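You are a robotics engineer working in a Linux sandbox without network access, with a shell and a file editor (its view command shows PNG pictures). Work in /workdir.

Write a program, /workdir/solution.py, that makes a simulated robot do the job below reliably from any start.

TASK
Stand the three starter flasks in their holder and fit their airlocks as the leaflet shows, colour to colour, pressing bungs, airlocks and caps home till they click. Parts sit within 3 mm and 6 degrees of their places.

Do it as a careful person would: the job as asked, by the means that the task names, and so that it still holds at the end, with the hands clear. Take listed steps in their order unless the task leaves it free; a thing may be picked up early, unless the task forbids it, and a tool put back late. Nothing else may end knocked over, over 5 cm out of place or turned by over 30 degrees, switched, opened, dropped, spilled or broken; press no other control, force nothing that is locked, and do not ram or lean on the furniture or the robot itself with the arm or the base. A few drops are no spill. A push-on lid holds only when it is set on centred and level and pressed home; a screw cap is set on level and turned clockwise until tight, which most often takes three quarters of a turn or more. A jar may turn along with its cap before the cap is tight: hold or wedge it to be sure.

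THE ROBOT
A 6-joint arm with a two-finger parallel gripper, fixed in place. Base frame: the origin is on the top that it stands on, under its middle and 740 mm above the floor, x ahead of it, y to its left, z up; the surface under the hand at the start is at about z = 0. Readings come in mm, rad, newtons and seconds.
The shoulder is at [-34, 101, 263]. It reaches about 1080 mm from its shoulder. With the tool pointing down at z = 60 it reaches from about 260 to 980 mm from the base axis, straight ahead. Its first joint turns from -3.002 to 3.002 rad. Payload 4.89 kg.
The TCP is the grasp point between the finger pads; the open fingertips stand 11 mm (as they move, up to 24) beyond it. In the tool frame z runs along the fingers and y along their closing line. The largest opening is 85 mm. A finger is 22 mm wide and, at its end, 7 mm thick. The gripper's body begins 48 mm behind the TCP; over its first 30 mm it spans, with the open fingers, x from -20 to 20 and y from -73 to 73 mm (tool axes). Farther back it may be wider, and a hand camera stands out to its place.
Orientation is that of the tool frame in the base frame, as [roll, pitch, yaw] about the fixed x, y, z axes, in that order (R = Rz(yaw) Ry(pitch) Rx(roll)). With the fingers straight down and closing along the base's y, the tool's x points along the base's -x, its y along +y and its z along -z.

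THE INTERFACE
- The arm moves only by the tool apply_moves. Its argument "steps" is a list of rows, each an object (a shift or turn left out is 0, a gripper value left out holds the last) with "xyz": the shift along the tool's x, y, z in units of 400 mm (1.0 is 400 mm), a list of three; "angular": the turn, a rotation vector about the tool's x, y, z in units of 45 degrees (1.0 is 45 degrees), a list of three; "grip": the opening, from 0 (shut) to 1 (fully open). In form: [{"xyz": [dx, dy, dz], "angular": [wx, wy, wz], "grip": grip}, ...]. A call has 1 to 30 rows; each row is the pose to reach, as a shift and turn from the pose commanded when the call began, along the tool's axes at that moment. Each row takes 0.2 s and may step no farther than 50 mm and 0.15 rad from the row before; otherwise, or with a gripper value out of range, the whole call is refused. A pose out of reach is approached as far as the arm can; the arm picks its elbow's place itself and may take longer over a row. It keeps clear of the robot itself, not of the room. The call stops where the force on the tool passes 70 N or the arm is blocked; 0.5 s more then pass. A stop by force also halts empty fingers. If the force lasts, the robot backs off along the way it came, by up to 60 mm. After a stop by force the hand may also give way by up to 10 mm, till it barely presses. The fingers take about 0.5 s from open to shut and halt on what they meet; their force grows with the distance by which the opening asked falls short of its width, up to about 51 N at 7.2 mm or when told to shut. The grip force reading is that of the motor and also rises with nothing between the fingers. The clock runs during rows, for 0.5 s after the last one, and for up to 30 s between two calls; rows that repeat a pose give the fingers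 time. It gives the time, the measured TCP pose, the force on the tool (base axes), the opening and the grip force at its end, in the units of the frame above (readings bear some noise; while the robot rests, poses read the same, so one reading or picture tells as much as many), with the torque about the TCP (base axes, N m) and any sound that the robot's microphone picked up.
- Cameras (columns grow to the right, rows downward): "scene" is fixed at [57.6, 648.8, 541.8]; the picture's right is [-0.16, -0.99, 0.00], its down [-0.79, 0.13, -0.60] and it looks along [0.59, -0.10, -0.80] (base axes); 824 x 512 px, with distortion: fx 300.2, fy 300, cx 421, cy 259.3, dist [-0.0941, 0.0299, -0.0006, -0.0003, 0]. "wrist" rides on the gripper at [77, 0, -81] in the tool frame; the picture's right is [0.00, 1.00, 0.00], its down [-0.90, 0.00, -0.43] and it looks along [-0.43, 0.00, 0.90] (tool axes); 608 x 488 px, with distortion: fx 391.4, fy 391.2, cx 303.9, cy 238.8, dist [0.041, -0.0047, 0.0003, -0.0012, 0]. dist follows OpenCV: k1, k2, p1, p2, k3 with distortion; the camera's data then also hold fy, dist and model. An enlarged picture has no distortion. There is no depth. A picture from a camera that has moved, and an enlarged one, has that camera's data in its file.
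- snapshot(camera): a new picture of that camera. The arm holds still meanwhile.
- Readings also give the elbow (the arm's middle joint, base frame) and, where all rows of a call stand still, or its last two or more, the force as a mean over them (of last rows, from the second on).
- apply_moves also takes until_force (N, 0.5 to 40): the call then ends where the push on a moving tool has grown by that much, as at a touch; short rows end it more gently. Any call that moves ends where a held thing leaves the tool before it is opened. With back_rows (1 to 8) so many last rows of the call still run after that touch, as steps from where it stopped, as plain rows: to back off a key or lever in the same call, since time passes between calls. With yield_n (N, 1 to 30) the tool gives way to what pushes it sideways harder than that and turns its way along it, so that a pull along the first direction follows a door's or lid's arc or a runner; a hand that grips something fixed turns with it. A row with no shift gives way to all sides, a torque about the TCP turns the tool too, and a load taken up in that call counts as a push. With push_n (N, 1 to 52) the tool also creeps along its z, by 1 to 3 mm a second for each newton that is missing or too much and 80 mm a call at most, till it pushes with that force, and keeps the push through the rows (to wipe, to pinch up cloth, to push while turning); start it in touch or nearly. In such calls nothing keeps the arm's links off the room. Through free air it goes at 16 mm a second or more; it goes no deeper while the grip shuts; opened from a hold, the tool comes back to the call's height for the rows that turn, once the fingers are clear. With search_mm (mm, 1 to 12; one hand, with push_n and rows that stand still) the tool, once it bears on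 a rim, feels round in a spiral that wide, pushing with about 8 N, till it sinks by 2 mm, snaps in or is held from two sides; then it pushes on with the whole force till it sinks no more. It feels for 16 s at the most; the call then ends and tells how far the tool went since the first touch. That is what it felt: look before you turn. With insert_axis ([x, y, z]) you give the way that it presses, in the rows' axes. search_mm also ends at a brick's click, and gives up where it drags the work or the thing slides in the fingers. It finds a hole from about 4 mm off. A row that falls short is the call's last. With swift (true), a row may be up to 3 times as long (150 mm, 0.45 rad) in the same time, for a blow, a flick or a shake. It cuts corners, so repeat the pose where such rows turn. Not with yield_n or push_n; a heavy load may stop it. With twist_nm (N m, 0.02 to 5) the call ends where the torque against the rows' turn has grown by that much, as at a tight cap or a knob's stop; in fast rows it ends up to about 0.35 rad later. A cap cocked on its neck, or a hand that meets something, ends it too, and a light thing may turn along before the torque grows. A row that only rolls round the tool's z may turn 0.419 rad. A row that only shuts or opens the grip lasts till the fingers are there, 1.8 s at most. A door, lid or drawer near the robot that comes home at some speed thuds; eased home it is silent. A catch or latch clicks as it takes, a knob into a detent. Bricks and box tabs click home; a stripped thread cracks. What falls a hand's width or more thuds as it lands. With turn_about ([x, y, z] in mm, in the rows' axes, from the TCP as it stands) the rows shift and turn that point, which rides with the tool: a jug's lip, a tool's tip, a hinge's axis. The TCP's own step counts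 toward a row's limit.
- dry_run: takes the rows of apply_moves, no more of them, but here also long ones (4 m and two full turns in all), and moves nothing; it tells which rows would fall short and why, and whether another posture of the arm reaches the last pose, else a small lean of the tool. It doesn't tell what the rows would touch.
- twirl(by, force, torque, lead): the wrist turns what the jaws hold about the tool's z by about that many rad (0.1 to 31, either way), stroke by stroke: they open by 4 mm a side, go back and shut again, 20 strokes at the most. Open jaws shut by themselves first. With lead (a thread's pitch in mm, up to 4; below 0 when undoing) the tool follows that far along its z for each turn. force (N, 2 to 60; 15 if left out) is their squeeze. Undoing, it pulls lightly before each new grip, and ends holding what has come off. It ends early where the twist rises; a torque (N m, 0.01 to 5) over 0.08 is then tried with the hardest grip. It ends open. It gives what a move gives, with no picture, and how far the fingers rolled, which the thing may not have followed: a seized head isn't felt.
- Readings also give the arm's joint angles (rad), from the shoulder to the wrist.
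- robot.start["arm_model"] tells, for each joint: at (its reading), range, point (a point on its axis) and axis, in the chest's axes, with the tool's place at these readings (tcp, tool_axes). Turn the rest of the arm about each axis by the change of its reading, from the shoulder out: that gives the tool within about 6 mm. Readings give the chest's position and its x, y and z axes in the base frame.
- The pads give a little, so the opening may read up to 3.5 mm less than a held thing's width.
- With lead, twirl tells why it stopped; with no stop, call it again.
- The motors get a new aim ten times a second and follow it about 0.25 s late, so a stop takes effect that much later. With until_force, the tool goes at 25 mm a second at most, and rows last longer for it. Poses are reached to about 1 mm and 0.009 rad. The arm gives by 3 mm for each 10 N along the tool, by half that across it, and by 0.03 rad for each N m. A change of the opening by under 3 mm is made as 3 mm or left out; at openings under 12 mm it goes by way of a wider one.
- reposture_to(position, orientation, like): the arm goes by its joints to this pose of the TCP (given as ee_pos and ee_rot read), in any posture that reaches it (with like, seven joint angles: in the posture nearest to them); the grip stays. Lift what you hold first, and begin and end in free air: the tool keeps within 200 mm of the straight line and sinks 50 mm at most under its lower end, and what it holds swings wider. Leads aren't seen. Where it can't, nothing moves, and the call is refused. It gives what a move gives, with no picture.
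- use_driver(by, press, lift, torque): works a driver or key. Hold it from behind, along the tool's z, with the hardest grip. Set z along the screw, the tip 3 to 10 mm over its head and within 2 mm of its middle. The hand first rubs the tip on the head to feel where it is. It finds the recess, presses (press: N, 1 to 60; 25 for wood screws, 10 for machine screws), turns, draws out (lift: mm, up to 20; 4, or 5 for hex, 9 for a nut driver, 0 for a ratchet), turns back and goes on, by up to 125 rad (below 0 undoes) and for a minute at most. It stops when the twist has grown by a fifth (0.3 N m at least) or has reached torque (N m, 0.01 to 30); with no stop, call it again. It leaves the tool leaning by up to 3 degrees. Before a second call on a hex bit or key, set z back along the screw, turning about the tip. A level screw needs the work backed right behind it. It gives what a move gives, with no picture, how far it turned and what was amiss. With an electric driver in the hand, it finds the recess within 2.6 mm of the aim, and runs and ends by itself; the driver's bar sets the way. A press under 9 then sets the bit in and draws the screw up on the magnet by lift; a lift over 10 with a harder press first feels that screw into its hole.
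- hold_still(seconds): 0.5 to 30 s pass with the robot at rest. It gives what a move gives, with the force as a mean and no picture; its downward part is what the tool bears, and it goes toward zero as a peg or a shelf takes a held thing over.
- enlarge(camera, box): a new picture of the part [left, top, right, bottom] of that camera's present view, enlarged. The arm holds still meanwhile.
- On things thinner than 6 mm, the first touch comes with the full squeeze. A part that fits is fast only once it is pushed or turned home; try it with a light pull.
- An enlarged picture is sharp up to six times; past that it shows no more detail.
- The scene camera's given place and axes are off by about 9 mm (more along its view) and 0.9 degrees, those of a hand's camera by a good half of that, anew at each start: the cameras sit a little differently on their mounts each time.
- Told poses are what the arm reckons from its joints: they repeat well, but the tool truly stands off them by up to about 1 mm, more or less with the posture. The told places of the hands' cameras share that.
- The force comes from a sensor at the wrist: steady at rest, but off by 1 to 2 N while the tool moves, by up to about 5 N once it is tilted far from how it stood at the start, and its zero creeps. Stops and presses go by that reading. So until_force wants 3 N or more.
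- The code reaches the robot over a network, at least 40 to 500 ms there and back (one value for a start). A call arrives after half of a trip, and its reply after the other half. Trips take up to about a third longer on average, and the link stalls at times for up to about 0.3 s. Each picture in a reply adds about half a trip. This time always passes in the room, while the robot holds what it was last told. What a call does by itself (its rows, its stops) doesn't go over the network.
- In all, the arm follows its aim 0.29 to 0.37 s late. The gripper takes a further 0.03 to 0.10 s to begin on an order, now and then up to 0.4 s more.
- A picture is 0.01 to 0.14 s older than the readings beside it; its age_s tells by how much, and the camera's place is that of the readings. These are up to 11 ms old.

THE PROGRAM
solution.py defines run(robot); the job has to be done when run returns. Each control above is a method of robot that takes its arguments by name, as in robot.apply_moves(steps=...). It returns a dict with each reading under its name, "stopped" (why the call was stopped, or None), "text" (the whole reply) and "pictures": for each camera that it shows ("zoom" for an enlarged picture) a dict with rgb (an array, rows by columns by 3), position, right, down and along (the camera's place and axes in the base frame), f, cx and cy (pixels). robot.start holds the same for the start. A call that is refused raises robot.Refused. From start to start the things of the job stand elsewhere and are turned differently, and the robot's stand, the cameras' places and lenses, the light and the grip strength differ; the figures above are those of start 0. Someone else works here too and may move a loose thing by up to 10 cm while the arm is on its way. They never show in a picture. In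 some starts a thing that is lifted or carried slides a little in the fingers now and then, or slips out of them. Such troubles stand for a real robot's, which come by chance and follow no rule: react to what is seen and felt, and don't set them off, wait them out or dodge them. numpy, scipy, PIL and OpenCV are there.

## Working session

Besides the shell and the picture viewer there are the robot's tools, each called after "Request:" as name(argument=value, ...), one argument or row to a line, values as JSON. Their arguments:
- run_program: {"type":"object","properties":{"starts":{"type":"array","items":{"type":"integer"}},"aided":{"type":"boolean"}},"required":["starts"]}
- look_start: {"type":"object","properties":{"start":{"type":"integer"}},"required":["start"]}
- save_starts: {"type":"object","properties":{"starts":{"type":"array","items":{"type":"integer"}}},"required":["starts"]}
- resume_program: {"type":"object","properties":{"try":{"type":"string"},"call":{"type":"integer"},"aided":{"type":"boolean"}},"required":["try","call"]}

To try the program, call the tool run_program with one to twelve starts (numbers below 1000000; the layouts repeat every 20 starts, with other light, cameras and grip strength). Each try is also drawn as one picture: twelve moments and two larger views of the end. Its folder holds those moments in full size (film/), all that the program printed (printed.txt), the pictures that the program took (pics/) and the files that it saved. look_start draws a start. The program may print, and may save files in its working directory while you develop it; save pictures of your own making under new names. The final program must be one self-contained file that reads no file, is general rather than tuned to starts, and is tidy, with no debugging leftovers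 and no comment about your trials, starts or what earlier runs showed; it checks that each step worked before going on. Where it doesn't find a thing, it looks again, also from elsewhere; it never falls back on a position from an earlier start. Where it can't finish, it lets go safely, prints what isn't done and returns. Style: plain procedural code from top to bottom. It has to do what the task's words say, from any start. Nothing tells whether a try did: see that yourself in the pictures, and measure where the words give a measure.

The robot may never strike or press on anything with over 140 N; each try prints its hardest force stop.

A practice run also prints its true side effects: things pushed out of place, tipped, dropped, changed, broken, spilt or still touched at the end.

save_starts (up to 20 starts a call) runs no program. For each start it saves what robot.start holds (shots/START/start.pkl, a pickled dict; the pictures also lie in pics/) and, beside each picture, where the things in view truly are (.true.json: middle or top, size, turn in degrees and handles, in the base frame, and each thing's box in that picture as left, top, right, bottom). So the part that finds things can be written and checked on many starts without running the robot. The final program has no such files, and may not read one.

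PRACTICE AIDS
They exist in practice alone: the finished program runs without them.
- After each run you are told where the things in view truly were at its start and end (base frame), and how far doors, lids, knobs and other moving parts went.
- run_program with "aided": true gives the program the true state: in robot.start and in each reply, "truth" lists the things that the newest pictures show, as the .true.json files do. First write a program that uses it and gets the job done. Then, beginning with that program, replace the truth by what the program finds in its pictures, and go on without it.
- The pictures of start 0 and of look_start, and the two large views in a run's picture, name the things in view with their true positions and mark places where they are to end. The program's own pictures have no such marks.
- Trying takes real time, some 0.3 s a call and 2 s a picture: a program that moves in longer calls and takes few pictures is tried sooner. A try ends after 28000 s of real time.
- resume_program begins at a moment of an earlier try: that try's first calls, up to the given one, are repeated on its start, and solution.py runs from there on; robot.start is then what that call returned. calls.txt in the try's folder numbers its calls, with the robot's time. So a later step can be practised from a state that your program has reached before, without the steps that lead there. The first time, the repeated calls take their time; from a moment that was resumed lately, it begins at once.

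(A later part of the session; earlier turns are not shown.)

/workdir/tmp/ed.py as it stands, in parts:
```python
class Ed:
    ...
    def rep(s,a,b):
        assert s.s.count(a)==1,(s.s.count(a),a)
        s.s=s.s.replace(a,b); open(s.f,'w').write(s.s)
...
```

```bash
cd /workdir; cat dev/p1_geometry.py
```

```text
"""Stand three flasks in their holder, then fit bungs, airlocks, bells and caps, colour to colour.

Lengths are in mm, angles in rad, forces in N. A thing is a dict with its kind, its colour and its
pose: "o" is the middle of its lower end and "R" its axes, of which z runs up through it.
"""
import types

import cv2
import numpy as np
from scipy.sparse.csgraph import dijkstra
from scipy.spatial.transform import Rotation

S = types.SimpleNamespace()  # what is known of the robot and the bench
UP = np.array([0.0, 0.0, 1.0])
COLOURS = ("red", "yellow", "blue")


class Trouble(Exception):
    """A step did not work."""


# ---------------------------------------------------------------- shapes of the things

# Each part is a stack of cones: (lower height, its radius, upper height, its radius, how it looks).
CONES = {
    "flask": [(0, 36, 10, 42.5, "glass"), (10, 42.5, 59.5, 29.45, "glass"), (59.5, 29.45, 81.6, 22.95, "colour"),
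              (81.6, 22.95, 103, 17, "glass"), (103, 17, 140, 18.5, "glass")],
    "bung": [(0, 12.3, 6.8, 14.55, "colour"), (6.8, 14.55, 21, 14.55, "colour"), (21, 19.5, 31, 19.5, "colour"),
             (31, 19.5, 32, 18.5, "colour")],
    "airlock": [(0, 3.45, 8, 4.65, "grey"), (8, 4.65, 28, 4.65, "grey"), (28, 9.6, 35, 17, "grey"),
                (35, 17.65, 48.8, 17.65, "colour"), (48.8, 17.05, 94, 17.05, "grey")],
    "bell": [(0, 11, 40, 11, "grey"), (40, 11, 42, 9, "grey")],
    "cap": [(0, 20.2, 11, 20.2, "colour"), (11, 20.2, 12, 19.2, "colour")],
}
# The outline that the hand keeps clear of: (heights, radii).
OUTLINE = {
    "flask": ((0, 8, 14, 103, 140), (36, 42.5, 42.5, 19, 19)),
    "bung": ((0, 18, 32), (14, 19.5, 19.5)),
    "airlock": ((0, 25, 33, 94), (4.5, 5, 17, 17)),
    "bell": ((0, 42), (11, 11)),
    "cap": ((0, 12), (20.2, 20.2)),
}
# A part on its side: (the rise of its axis, the height of its lower end's middle).
LYING = {"flask": (-0.18, 43.6), "bung": (0.33, 11.3), "airlock": (0, 17), "bell": (0, 11), "cap": (0, 20.2)}
PITCH, POCKET_FLOOR, HOLDER_TOP = 108.0, 6.0, 22.0
STAND_SIZE = np.array([184.0, 56.0, 36.0])
LEAFLET_WIDTH, LEAFLET_LENGTH, LEAFLET_LEAN = 420.0, 297.0, 0.47
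# The holder's x runs from red to blue and its y toward the wall. The arm stays short of the wall
# and above the gear that stands at both ends of the bench: boxes as (low corner, high corner).
WALL = 440.0
BENCH_GEAR = [((470, -30, 0), (640, 160, 106)), ((640, -20, 0), (1300, 440, 275)),
              ((-1100, -360, 0), (-600, 0, 250))]
UNSEEN = [((-420, -350, 0), (640, 440, 150)), ((-340, 240, 0), (300, 440, 275))]  # until it has been looked at
WORK_AREA = ((-470.0, -345.0), (530.0, 430.0))


def unit(v):
    return v / np.linalg.norm(v, axis=-1, keepdims=True)


def turn(rotation_vector):
    return Rotation.from_rotvec(rotation_vector).as_matrix()


def turn_vector(R):
    return Rotation.from_matrix(R).as_rotvec()


def angle_between(a, b):
    return np.arccos(np.clip(np.sum(unit(a) * unit(b), -1), -1, 1))


def align(a, b):
    """The smallest turn that takes direction a to direction b."""
    normal = np.cross(a, b)
    if np.linalg.norm(normal) < 1e-9:
        normal = np.cross(a, [0.6, 0.48, 0.64])
    return turn(unit(normal) * angle_between(a, b))


def level(yaw):
    return np.array([np.cos(yaw), np.sin(yaw), 0.0])


def lying_axis(kind, heading):
    return np.cos(LYING[kind][0]) * heading + np.sin(LYING[kind][0]) * UP


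def new_thing(kind, colour, o, R):
    return {"kind": kind, "colour": colour, "o": np.array(o, float), "R": R, "state": "loose"}


def known_things():
    """All things whose place is known, but for the bells that are inside their airlocks."""
    return [S.holder] + S.fixtures + [part for part in S.parts if part["state"] != "lost"
                                      and (part["kind"], part["state"]) != ("bell", "fitted")]


def name_of(thing):
    return "bell" if thing["kind"] == "bell" else f"{thing['colour']} {thing['kind']}"


def axis_of(thing):
    return thing["R"][:, 2]


def is_upright(thing):
    return bool(axis_of(thing)[2] > 0.95)


def yaw_of(thing):
    return np.arctan2(thing["R"][1, 0], thing["R"][0, 0])


def length_of(thing):
    return OUTLINE[thing["kind"]][0][-1]


def on_axis(thing, height):
    return thing["o"] + height * axis_of(thing)


def middle_of(thing):
    return on_axis(thing, length_of(thing) / 2)


def turned_round(thing):
    """The same thing with its ends exchanged."""
    return dict(thing, o=on_axis(thing, length_of(thing)), R=thing["R"] * (1, -1, -1))


def to_world(thing, points):
    return thing["o"] + np.asarray(points, float) @ thing["R"].T


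def to_local(thing, points):
    return (points - thing["o"]) @ thing["R"]


def circle(radius, height, count):
    a = np.arange(count) * 2 * np.pi / count
    return np.stack([radius * np.cos(a), radius * np.sin(a), np.full(count, float(height))], 1)


def pocket_x(colour):
    return (COLOURS.index(colour) - 1) * PITCH


def box_distance(points, low, high):
    d = np.maximum(np.asarray(low) - points, points - np.asarray(high))
    return np.linalg.norm(np.maximum(d, 0), axis=-1) + np.minimum(d.max(-1), 0)


def distance_to(thing, points):
    """About how far the points lie outside a thing."""
    p = to_local(thing, points)
    if thing["kind"] == "holder":
        block = box_distance(p, (-163, -69, -20), (163, 55, HOLDER_TOP))
        brackets = box_distance(p, (-185, -20, -20), (185, 20, 12))
        across = np.hypot(p[..., 0] - PITCH * np.clip(np.round(p[..., 0] / PITCH), -1, 1), p[..., 1])
        return np.maximum(np.minimum(block, brackets), np.minimum(41 - across, p[..., 2] - POCKET_FLOOR))
    if thing["kind"] == "stand":
        return box_distance(p, STAND_SIZE * (-0.5, -0.5, -1), STAND_SIZE * (0.5, 0.5, 1))
    if thing["kind"] == "leaflet":
        block = box_distance(p, (-LEAFLET_WIDTH / 2 - 4, -6, -20), (LEAFLET_WIDTH / 2 + 4, 200, 270))
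        return np.maximum(block, p[..., 2] * np.sin(LEAFLET_LEAN) - p[..., 1] * np.cos(LEAFLET_LEAN) - 6)
    heights, radii = OUTLINE[thing["kind"]]
    out = np.hypot(p[..., 0], p[..., 1]) - np.interp(p[..., 2], heights, radii)
    beyond = np.maximum(-p[..., 2], p[..., 2] - heights[-1])
    return np.hypot(np.maximum(out, 0), np.maximum(beyond, 0)) + np.minimum(np.maximum(out, beyond), 0)


def is_on_bench(place, rolled):
    """Whether a part can be at a place: over the table, farther along its front if it has rolled, and not in the
    robot's foot, the gear or the leaflet's pictures."""
    bench = to_local(S.holder, place)
    more = np.array([130.0 * (rolled and bench[1] < 0), 0])
    return (np.all(bench[:2] > WORK_AREA[0] - more) and np.all(bench[:2] < WORK_AREA[1] + more)
            and np.linalg.norm(place[:2]) > 135 and all(box_distance(bench, *box) > 0 for box in BENCH_GEAR)
            and all(distance_to(thing, place) > -10 for thing in S.fixtures if thing["kind"] == "leaflet"))


def skin(thing):
    """Points on a part's surface, in its own axes."""
    heights, radii = OUTLINE[thing["kind"]]
    levels = np.union1d(heights, np.arange(0, heights[-1], 24))
    return np.vstack([circle(np.interp(h, heights, radii), h, 12) for h in levels])


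# ---------------------------------------------------------------- the arm

SHOULDER = np.array([60.0, 0.0, 263.0])
UPPER_ARM, FOREARM, SIDE_OFFSET, WRIST_OFFSET, TOOL_LENGTH = 425.0, 392.0, 134.0, 100.0, 242.0
PLATE = ((-135, -215, 67), (152, 132, 102))  # overhangs the robot's foot
JOINT_LOW = np.array([-2.9, -1.6, 0.16, -1.1, 0.35, -2.98])
JOINT_HIGH = np.array([2.9, 1.9, 2.8, 4.7, 2.79, 2.98])
# Balls that cover the links: (along the upper arm, along the forearm, sideways, along the wrist, radius).
ARM_BALLS = np.array(
    [(x, 0, 138, 0, 56) for x in range(85, 426, 68)]
    + [(425, 0, n, 0, 58) for n in (50, 95)]
    + [(425, x, 7, 0, 46) for x in range(0, 393, 49)]
    + [(425, x, 10, 0, 66) for x in range(147, 393, 35)]
    + [(425, 392, 50, 0, 45), (425, 392, 95, 0, 44)]
    + [(425, 392, 134, u, 45) for u in (-20, 20, 60, 100)], float)


def arm_axes(q):
    """For rows of joint angles: the directions of the links, the TCP and the tool's axes."""
    base, shoulder, elbow, pitch, swing, roll = (q[:, i:i + 1] for i in range(6))
    ahead = np.hstack([np.cos(base), np.sin(base), 0 * base])
    side = np.cross(UP, ahead)
    upper = np.sin(shoulder) * ahead + np.cos(shoulder) * UP
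    fore = np.sin(shoulder + elbow) * ahead + np.cos(shoulder + elbow) * UP
    wrist = np.cos(shoulder + elbow - pitch) * ahead - np.sin(shoulder + elbow - pitch) * UP
    z = np.cos(swing) * side + np.sin(swing) * np.cross(side, wrist)
    x = -wrist * np.cos(roll) - np.cross(z, wrist) * np.sin(roll)
    p = SHOULDER + UPPER_ARM * upper + FOREARM * fore + SIDE_OFFSET * side + WRIST_OFFSET * wrist + TOOL_LENGTH * z
    return np.stack([upper, fore, side, wrist], 1), p, np.stack([x, np.cross(z, x), z], -1)


def joints_for(p, R):
    """Joint angles for rows of tool poses, with the elbow up; NaN where a pose is out of reach."""
    x, z = R[..., 0], R[..., 2]
    w = p - TOOL_LENGTH * z - SHOULDER
    with np.errstate(invalid="ignore"):
        base = np.arctan2(w[..., 1], w[..., 0]) - np.arcsin(SIDE_OFFSET / np.hypot(w[..., 0], w[..., 1]))
        ahead = np.stack([np.cos(base), np.sin(base), 0 * base], -1)
        dip = np.arctan2(-np.sum(z * ahead, -1), -z[..., 2])
        wrist = np.cos(dip)[..., None] * ahead - np.sin(dip)[..., None] * UP
        out, up = np.sum((w - WRIST_OFFSET * wrist) * ahead, -1), (w - WRIST_OFFSET * wrist)[..., 2]
        elbow = np.arccos((out ** 2 + up ** 2 - UPPER_ARM ** 2 - FOREARM ** 2) / (2 * UPPER_ARM * FOREARM))
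        shoulder = np.arctan2(out, up) - np.arctan2(FOREARM * np.sin(elbow), UPPER_ARM + FOREARM * np.cos(elbow))
        swing = np.arccos(np.sum(z * np.cross(UP, ahead), -1))
    roll = np.arctan2(np.sum(np.cross(x, wrist) * z, -1), -np.sum(wrist * x, -1))
    q = np.stack([base, shoulder, elbow, shoulder + elbow - dip, swing, roll], -1)
    centre = (JOINT_LOW + JOINT_HIGH) / 2
    return (q - centre + np.pi) % (2 * np.pi) - np.pi + centre


def in_range(q):
    return np.all((q >= JOINT_LOW) & (q <= JOINT_HIGH), -1)


def elbow_room(q):
    """For rows of joint angles: how much nearer to the wall the elbow, which stands out sideways, may come.

    The arm is mounted so that it can always turn while its upper arm stands upright."""
    housing = to_local(S.holder, SHOULDER + (UPPER_ARM, 0, 188, 0) @ arm_axes(q)[0])
    return max(WALL - S.doubt - 66, to_local(S.holder, SHOULDER)[1] + 189) - housing[:, 1]


def fingertip(opening):
    """How far the fingertips stand beyond the TCP."""
    return np.interp(opening, (0, 20, 30, 41, 60, 85), (23.7, 24, 23.3, 22.2, 18.6, 11))


def hand_balls(opening):
    """Balls that cover the hand, as (x, y, z, radius) in the tool's axes; the 24 of the fingers come first."""
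    y, z = opening / 2, fingertip(opening)
    fingers = [(x * (11 - r), side * (y + r), z - back, r) for side in (-1, 1) for x in (-1, 0, 1)
               for back, r in ((3, 3.2), (9, 5.6), (19, 6.8), (31, 7))]
    links = [(x, side * (y + out), z - back, r) for side in (-1, 1) for x in (-7, 7)
             for out, back, r in ((11, 42, 11), (19, 54, 13))]
    knuckles = [(x, side * 44, depth, 19) for side in (-1, 1) for x in (-4, 4) for depth in (-62, -92)]
    body = [(0, 0, -72, 26), (0, 0, -105, 41), (0, 0, -140, 43), (0, 0, -175, 44), (0, 0, -215, 44), (0, 0, -262, 45),
            (82, 0, -92, 28), (50, 0, -110, 24), (-36, 0, -88, 22), (-36, 0, -104, 22)]
    return np.array(fingers + links + knuckles + body, float)


def clearance(q, opening, held=None, touching=()):
    """For rows of joint angles: how far the fingers and their load stay from all that they aren't meant to be
    touching, and how far the rest of the arm stays from everything."""
    links, p, R = arm_axes(q)
    hand = hand_balls(opening)
    fine = 24
    if held is not None:
        points = to_world(held, skin(held))
        hand = np.vstack([np.c_[points, np.zeros(len(points))], hand])
        fine += len(points)
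    hand_points = p[:, None] + hand[:, :3] @ R.transpose(0, 2, 1)
    arm_points = SHOULDER + ARM_BALLS[:, :4] @ links
    points = np.concatenate([hand_points, arm_points], 1)
    radii = np.r_[hand[:, 3], ARM_BALLS[:, 4]]

    # Gaps count several times over where the hand has to come close: to the table, and to what it handles.
    bench = to_local(S.holder, points)
    d = points[..., 2] - radii
    d[:, :fine] = 4 * d[:, :fine] + 2
    d = np.minimum(d, WALL - S.doubt - bench[..., 1] - radii)
    for low, high in S.keep_out:
        d = np.minimum(d, box_distance(bench, low, high) - radii)
    foot = np.maximum(np.hypot(points[..., 0], points[..., 1]) - 155, points[..., 2] - 70)
    mast = np.hypot(points[..., 0] + 90, points[..., 1] + 170) - 35
    d = np.minimum(d, np.minimum.reduce([foot, box_distance(points, *PLATE), mast]) - radii)
    for thing in known_things():
        if thing is not S.held:
            handled = any(thing is other for other in touching)
            near = points[..., 2] - radii < (330 if thing["kind"] == "leaflet" else thing["o"][2] + 200)
            near[:, :fine] &= not handled
            gaps = distance_to(thing, points[near]) - radii[np.nonzero(near)[1]]
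            d[near] = np.minimum(d[near], gaps * (3 if handled and thing["kind"] in CONES else 1))

    own = np.r_[:fine:5, fine:len(hand)]
    gaps = np.linalg.norm(hand_points[:, own, None] - arm_points[:, None, :16], axis=-1)
    gaps = (gaps - hand[own, 3, None] - ARM_BALLS[:16, 4]).min((1, 2))
    pedestal = (np.hypot(hand_points[..., 0] - SHOULDER[0], hand_points[..., 1]) - 75 - hand[:, 3]).min(1)
    return d[:, :fine].min(1), np.minimum.reduce([d[:, fine:].min(1), gaps - 6, pedestal])
```

```bash
cd /workdir; python - <<'E'
import sys
sys.path.insert(0,'/workdir/tmp')
from ed import Ed
e=Ed('p4_plan')
e.rep('''POCKET_FIT = {"red": ((-0.4, -0.3, 0), (0, 0, 0)),''','''POCKET_FIT = {"red": ((0, 0.7, 0), (0, 0, 0)),''')
E
grep -n POCKET_FIT -A1 dev/p4_plan.py | head; cat tmp/ed.py; (time python tmp/t26.py $(cat tmp/lay.txt)) 2>&1 | tail -30; ./build.sh 0
```

```text
26:POCKET_FIT = {"red": ((0, 0.7, 0), (0, 0, 0)), "yellow": ((-1.8, -1.7, 2.8), (-0.058, 0.061, 0)),
27-              "blue": ((0, 0, 0), (0, 0, 0))}
--
43:        shift, twist = POCKET_FIT[part["colour"]]
44-        base = {"o": to_world(S.holder, np.add(shift, (pocket_x(part["colour"]), 0, POCKET_FLOOR))),
class Ed:
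    def __init__(s,f): s.f='/workdir/dev/'+f+'.py'; s.s=open(s.f).read()
    def rep(s,a,b):
        assert s.s.count(a)==1,(s.s.count(a),a)
        s.s=s.s.replace(a,b); open(s.f,'w').write(s.s)
    def between(s,a,b,new):
        i=s.s.index(a); j=s.s.index(b,i) if b else len(s.s)
        s.s=s.s[:i]+new+s.s[j:]; open(s.f,'w').write(s.s)
051_start40 16s ASIDE bai 62(58,-105:25+35+2), bfl 6, yfl 18, rfl 6, bbu 0, ybu 1, rbu 6, bai 13, yai 12, rai 18, bbe 0, ybe 1, rbe 0, bca 2, yca 6, rca 13
051_start41 18s rfl 27, yfl 10, bfl 6, rbu 0, ybu 1, bbu 0, rai 13, yai 31, bai 13, rbe 0, ybe 17, bbe 0, rca 2, yca 3, bca 2
051_start43 18s ASIDE bai 29, bfl 19, yfl 7, rfl 6, bbu 0, ybu 1, rbu 0, bai 13, yai 37, rai 46, bbe 0, ybe 1, rbe 21, bca 18, yca 3, rca 16
051_start44 16s ASIDE yai 29, rfl 19, yfl 7, bfl 11, rbu 0, ybu 1, bbu 0, rai 13, yai 30, bai 188(58,90:25+115+48), rbe 15, ybe 1, bbe 21, rca 2, yca 3, bca 29
051_start45 13s bfl 6, yfl 11, rfl 6, bbu 6, ybu 1, rbu 0, bai 13, yai 132(44,-105:20+97+14), rai 13, bbe 0, ybe 18, rbe 18, bca 2, yca 23, rca 11
051_start46 24s ASIDE rai 55(58,-90:25+30+0), bfl 6, yfl 10, rfl 6, bbu 0, ybu 1, rbu 0, bai 45, yai 13, rai 13, bbe 0, ybe 22, rbe 0, bca 2, yca 13, rca 2
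051_start48 14s bfl 12, yfl 7, rfl 6, bbu 0, ybu 12, rbu 0, bai 13, yai 25, rai 69(52,-90:0+56+13), bbe 0, ybe 1, rbe 22, bca 6, yca 3, rca 29
051_start50 19s bfl 19, yfl 10, rfl 6, bbu 13, ybu 1, rbu 0, bai 13, yai 41, ASIDE rai 98(82,-90:45+53+0), rai 13, bbe 0, ybe 1, rbe 0, bca 6, yca 3, rca 21
bell: there is no room to take it
bell: lost
051_start53 20s bfl 11, yfl 19, rfl 6, bbu 0, ybu 1, rbu 6, bai 88(58,105:25+36+27), yai 12, rai 85(38,75:8+45+33), ybe 1, rbe 18, yca 3, rca 6
051_start55 21s ASIDE yai 52(58,-90:25+27+0), bfl 11, yfl 7, rfl 6, bbu 0, ybu 6, rbu 0, bai 13, yai 12, rai 27, bbe 0, ybe 43, rbe 18, bca 6, yca 21, rca 13
051_start58 13s bfl 21, yfl 7, rfl 6, bbu 0, ybu 1, rbu 0, bai 13, yai 1, rai 13, bbe 0, ybe 1, rbe 13, bca 2, yca 34, rca 6
051_start59 21s ASIDE yai 1, ASIDE bai 57(58,-105:25+30+2), bfl 20, yfl 7, rfl 9, bbu 6, ybu 1, rbu 6, bai 13, yai 12, rai 44, bbe 18, ybe 1, rbe 18, bca 20, yca 3, rca 2
blue flask: there is no room to take it
blue flask: lost
061_start62 17s ASIDE yai 38, ASIDE rbe 0, yfl 7, rfl 11, ybu 1, rbu 6, yai 13, rai 14, ybe 1, rbe 25, yca 15, rca 13
061_start67 19s bfl 6, yfl 10, rfl 6, bbu 0, ybu 22, rbu 13, bai 13, yai 37, rai 27, bbe 0, ybe 25, rbe 0, bca 34, yca 13, rca 40
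061_start69 22s rfl 11, yfl 18, bfl 66(113,45:12+48+6), rbu 8, ybu 1, bbu 0, rai 75(52,90:0+15+60), yai 12, bai 47, rbe 25, ybe 1, bbe 10, rca 13, yca 14, bca 2
061_start71 21s ASIDE yai 30, ASIDE bai 3, bfl 10, yfl 10, rfl 6, bbu 13, ybu 1, rbu 0, bai 13, yai 12, rai 13, bbe 0, ybe 18, rbe 20, bca 2, yca 12, rca 2
061_start72 21s bfl 11, yfl 7, rfl 11, bbu 0, ybu 1, rbu 3, bai 13, yai 88(58,-120:25+30+33), rai 13, bbe 13, ybe 1, rbe 18, bca 6, yca 6, rca 25
061_start74 20s ASIDE rai 54(58,-105:25+26+2), bfl 19, yfl 7, rfl 6, bbu 6, ybu 1, rbu 6, bai 164(58,-90:25+127+13), yai 12, rai 13, bbe 0, ybe 24, rbe 18, bca 2, yca 3, rca 6
061_start76 16s bfl 6, yfl 7, rfl 6, bbu 18, ybu 1, rbu 7, bai 35, yai 47, rai 21, bbe 0, ybe 20, rbe 15, bca 13, yca 6, rca 6
061_start77 21s bfl 19, yfl 10, rfl 6, bbu 10, ybu 1, rbu 0, bai 19, yai 128(58,-105:25+89+14), rai 54(66,-75:8+36+10), bbe 0, ybe 18, rbe 0, bca 13, yca 3, rca 11

real	6m10.436s
user	6m4.033s
sys	0m1.153s
```

```bash
cd /workdir; cat dev/p2_motion.py
```

```text
# ---------------------------------------------------------------- moving

ROW_MM, ROW_RAD = 47.0, 0.14
JOINT_LEVER = np.array([800.0, 700.0, 520.0, 330.0, 330.0, 260.0])
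TRAVEL_MARGIN = 18.0


def set_pose(p, R):
    S.p, S.R = p, R
    if S.held is not None:
        S.held["o"], S.held["R"] = p + R @ S.grasp["o"], R @ S.grasp["R"]


def note(reply):
    """Keep a reply's readings."""
    S.reply = reply
    set_pose(np.array(reply["ee_pos"], float), Rotation.from_euler("xyz", reply["ee_rot"]).as_matrix())
    S.force = np.array(reply["wrist_force"], float)
    S.width, S.joints = reply["grip_width"], np.delete(reply["joint angles"], 2)
    S.clicked = S.clicked or any(sound in str(reply.get("heard")) for sound in ("snap", "click"))


def send(poses, **options):
    """Take the tool through the poses; False if it was stopped or fell short."""
    for first in range(0, len(poses), 30):
        batch = poses[first:first + 30]
        rows = [{"xyz": (S.aim_R.T @ (p - S.aim_p) / 400).tolist(),
                 "angular": (turn_vector(S.aim_R.T @ R) / (np.pi / 4)).tolist(),
                 "grip": S.opening / 85} for p, R in batch]
        try:
            note(S.robot.apply_moves(steps=rows, **options))
        except S.robot.Refused as refusal:
            raise Trouble(f"a move was refused ({refusal})")
        S.aim_p, S.aim_R = batch[-1]
        if S.reply["stopped"] or "out of reach" in S.reply["text"]:
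            S.aim_p, S.aim_R = S.p, S.R
            return False
    return True


def straight(p0, R0, p1, R1, step):
    """Poses along a straight line, without its first."""
    twist = turn_vector(R1 @ R0.T)
    count = int(max(1, np.ceil(np.linalg.norm(p1 - p0) / step), np.ceil(np.linalg.norm(twist) / ROW_RAD)))
    return [(p0 + s * (p1 - p0), turn(s * twist) @ R0) for s in np.arange(1, count + 1) / count]


def slide(p, R=None, step=25.0, **options):
    """Take the tool's aim straight to a pose."""
    return send(straight(S.aim_p, S.aim_R, p, S.aim_R if R is None else R, step), **options)


def steer(p, R, **options):
    """Take the tool itself straight to a pose, allowing for how far it now stands off its aim."""
    return slide(p + S.aim_p - S.p, R @ S.R.T @ S.aim_R, **options)


def set_opening(opening):
    S.opening = float(np.clip(opening, 0, 85))
    send([(S.aim_p, S.aim_R)])


def carries_flask():
    return S.held is not None and S.held["kind"] == "flask" and is_upright(S.grasp["origin"])


def travel_slack(q):
    """For rows of joint angles, by how much the needs of free travel are exceeded: to keep clear of things, to pass
    over the loose ones wherever they may have been moved, to keep a held flask upright and the elbow off the wall."""
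    fingers, rest = clearance(q, max(S.width, S.opening), S.grasp)
    _, p, R = arm_axes(q)
    points = hand_balls(S.width)[:, :3] if S.held is None else to_world(S.grasp, skin(S.grasp))
    flasks_about = S.held is None and any(part["kind"] == "flask" and part["state"] != "fitted" for part in S.parts)
    height = p[:, 2] + (R[:, 2] @ points.T).min(1) - (145 if flasks_about else 50)
    upright = 0 * height
    if carries_flask():
        upright = 200 * (0.2 - angle_between(R @ axis_of(S.grasp), UP))
    return np.stack([np.minimum(fingers, rest + 4) - TRAVEL_MARGIN, height, upright, elbow_room(q)], 1)


def way_stations(ends, spread, count):
    """Postures to travel by: above and inside both ends and upright along the wall, or else scattered between them."""
    if count:
        share = S.random.uniform(-0.1, 1.1, (count, 1))
        q = ends[0] + share * (ends[1] - ends[0]) + spread * S.random.normal(size=(count, 6))
        _, p, R = arm_axes(np.clip(q, JOINT_LOW, JOINT_HIGH))
        p[:, 2] = S.random.uniform(min(arm_axes(ends)[1][:, 2]), 480, count)
        if carries_flask():
            R = np.array([align(r @ axis_of(S.grasp), UP) @ r for r in R])
    else:
        _, p, R = arm_axes(ends)
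        moves = [(up, inward) for up in (0, 35, 80, 140, 220) for inward in (0, 110, 240) if up or inward]
        p = np.vstack([p + up * UP - inward * unit((p - SHOULDER) * (1, 1, 0)) for up, inward in moves])
        upright = ends + ends[:, 1:2] * (0, -1, 1, 0, 0, 0)
        upright[:, 0] = yaw_of(S.holder)
        _, along_wall, axes = arm_axes(upright)
        p, R = np.vstack([p, along_wall]), np.vstack([R] * len(moves) + [axes])
    q = joints_for(p, R)
    q = q[in_range(q)]
    return q[np.all(travel_slack(q) >= np.minimum(travel_slack(ends).min(0), 0), 1)] if len(q) else q


def find_route(start, goal):
    """Postures that lead clear of everything from start to goal, or None."""
    nodes = ends = np.array([start, goal])
    at_ends = travel_slack(ends) - (1, 3, 3, 1)
    checked = {}

    def is_free(a, b):
        q = np.linspace(nodes[a], nodes[b], int(np.linalg.norm((nodes[a] - nodes[b]) * JOINT_LEVER) / 20) + 3)
        from_ends = np.linalg.norm((q[:, None] - ends) * JOINT_LEVER, axis=-1)
        needed = (at_ends + from_ends[..., None] * (0.08, 0.3, 0.1, 0.01)).min(1)
        return np.all(travel_slack(q) >= np.minimum(needed, 0))

    for spread, count in ((0, 0), (0.25, 60), (0.5, 120), (0.9, 200)):
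        nodes = np.vstack([nodes, way_stations(ends, spread, count)])
        cost = np.linalg.norm((nodes[:, None] - nodes) * JOINT_LEVER, axis=-1) + 60
        for (a, b), free in checked.items():
            if not free:
                cost[a, b] = cost[b, a] = 0
        for _ in range(150):
            before = dijkstra(cost, indices=0, return_predecessors=True)[1]
            if before[1] < 0:
                break
            path = [1]
            while path[0] != 0:
                path.insert(0, before[path[0]])
            for a, b in zip(path, path[1:]):
                if (a, b) not in checked:
                    checked[a, b] = is_free(a, b)
                if not checked[a, b]:
                    cost[a, b] = cost[b, a] = 0
                    break
            else:
                return nodes[path]
    return None


def take_working_posture():
    """Swing an arm that stands in another posture, as with its wrist turned over, off the wall and bring it round there."""
    ahead, away = arm_axes(S.joints[None])[1][0] - SHOULDER, to_world(S.holder, (0, -150, 0)) - SHOULDER
    swing = np.arctan2(np.cross(ahead, away)[2], ahead[:2] @ away[:2])
    _, points, axes = arm_axes(S.joints + np.linspace(0, swing, int(abs(swing) / 0.05) + 2)[:, None] * (1, 0, 0, 0, 0, 0))
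    send(list(zip(points, axes)))
    q = np.array([np.arctan2(away[1], away[0]) - 0.27, 0, np.pi / 2, np.pi / 2, np.pi / 2, 0])
    _, (p,), (R,) = arm_axes(q[None])
    try:
        note(S.robot.reposture_to(position=p.tolist(), orientation=Rotation.from_matrix(R).as_euler("xyz").tolist(),
                                  like=np.insert(q, 2, 0).tolist()))
    except S.robot.Refused as refusal:
        raise Trouble(f"the arm could not take its working posture ({refusal})")
    S.aim_p, S.aim_R = S.p, S.R


def travel(p, R):
    """Take the tool to a pose in free air, round whatever is in the way."""
    if abs(S.joints - joints_for(S.p, S.R)).max() > 1:
        take_working_posture()
    route = find_route(joints_for(S.aim_p, S.aim_R), joints_for(p, R))
    if route is None:
        raise Trouble("no free way for the arm")
    poses = []
    for a, b in zip(route, route[1:]):
        _, points, axes = arm_axes(np.linspace(a, b, 41))
        shifts = np.linalg.norm(np.diff(points, axis=0), axis=1) / ROW_MM
        turns = np.linalg.norm(turn_vector(axes[1:] @ axes[:-1].transpose(0, 2, 1)), axis=1) / ROW_RAD
        effort = np.r_[0, np.cumsum(np.maximum(shifts, turns) + 1e-6)]
        shares = np.interp(np.linspace(0, effort[-1], int(effort[-1] * 1.02) + 2)[1:], effort, np.linspace(0, 1, 41))
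        _, points, axes = arm_axes(a + shares[:, None] * (b - a))
        poses += list(zip(points, axes)) + [(points[-1], axes[-1])]
    if not send(poses[:-1]):
        raise Trouble(f"the arm was stopped on its way ({S.reply['stopped'] or 'out of reach'})")
    if np.linalg.norm(S.p - S.aim_p) > 5 or np.linalg.norm(turn_vector(S.R @ S.aim_R.T)) > 0.03:
        S.aim_p, S.aim_R = S.p, S.R


def viewpoint(target, distance, away_from=(), along=None):
    """A tool pose that shows the target to the hand's camera: not from the given directions, and from steeply above
    or else as nearly along a line as can be."""
    tilts, bearings, rolls = np.meshgrid(np.radians([4, 14, 24, 34, 44, 54]), np.arange(12) * np.pi / 6,
                                         np.arange(12) * np.pi / 6)
    tilts, bearings, rolls = tilts.ravel(), bearings.ravel(), rolls.ravel()
    outward = np.stack([np.sin(tilts) * np.cos(bearings), np.sin(tilts) * np.sin(bearings), np.cos(tilts)], 1)
    right = unit(np.cross(outward, np.stack([np.cos(rolls), np.sin(rolls), 0 * rolls], 1)))
    R = np.stack([right, np.cross(-outward, right), -outward], -1) @ turn([-0.1, 0, 0]) @ S.camera_axes
    p = target + distance * outward - R @ S.camera_place
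    q = joints_for(p, R)
    cost = np.linalg.norm((q - joints_for(S.aim_p, S.aim_R)) * JOINT_LEVER, axis=1) + 900 * tilts
    if along is not None:
        cost += 3000 * np.arccos(np.minimum(abs(outward @ along), 1))
    for direction in away_from:
        cost += 3000 * np.maximum(0.55 - angle_between(outward, direction), 0)
    possible = in_range(q) & (elbow_room(q) > 8)
    order = [i for i in np.argsort(cost) if possible[i]]
    for i in order[:300]:
        sight = target + np.arange(70, distance, 15)[:, None] * outward[i]
        blocked = any(distance_to(thing, sight).min() < 12 < distance_to(thing, target)
                      for thing in known_things() if thing is not S.held)
        if not blocked and np.all(travel_slack(q[i:i + 1]) >= (8, 0, 0, 0)):
            return p[i], R[i]
    raise Trouble("no place to look from")
```

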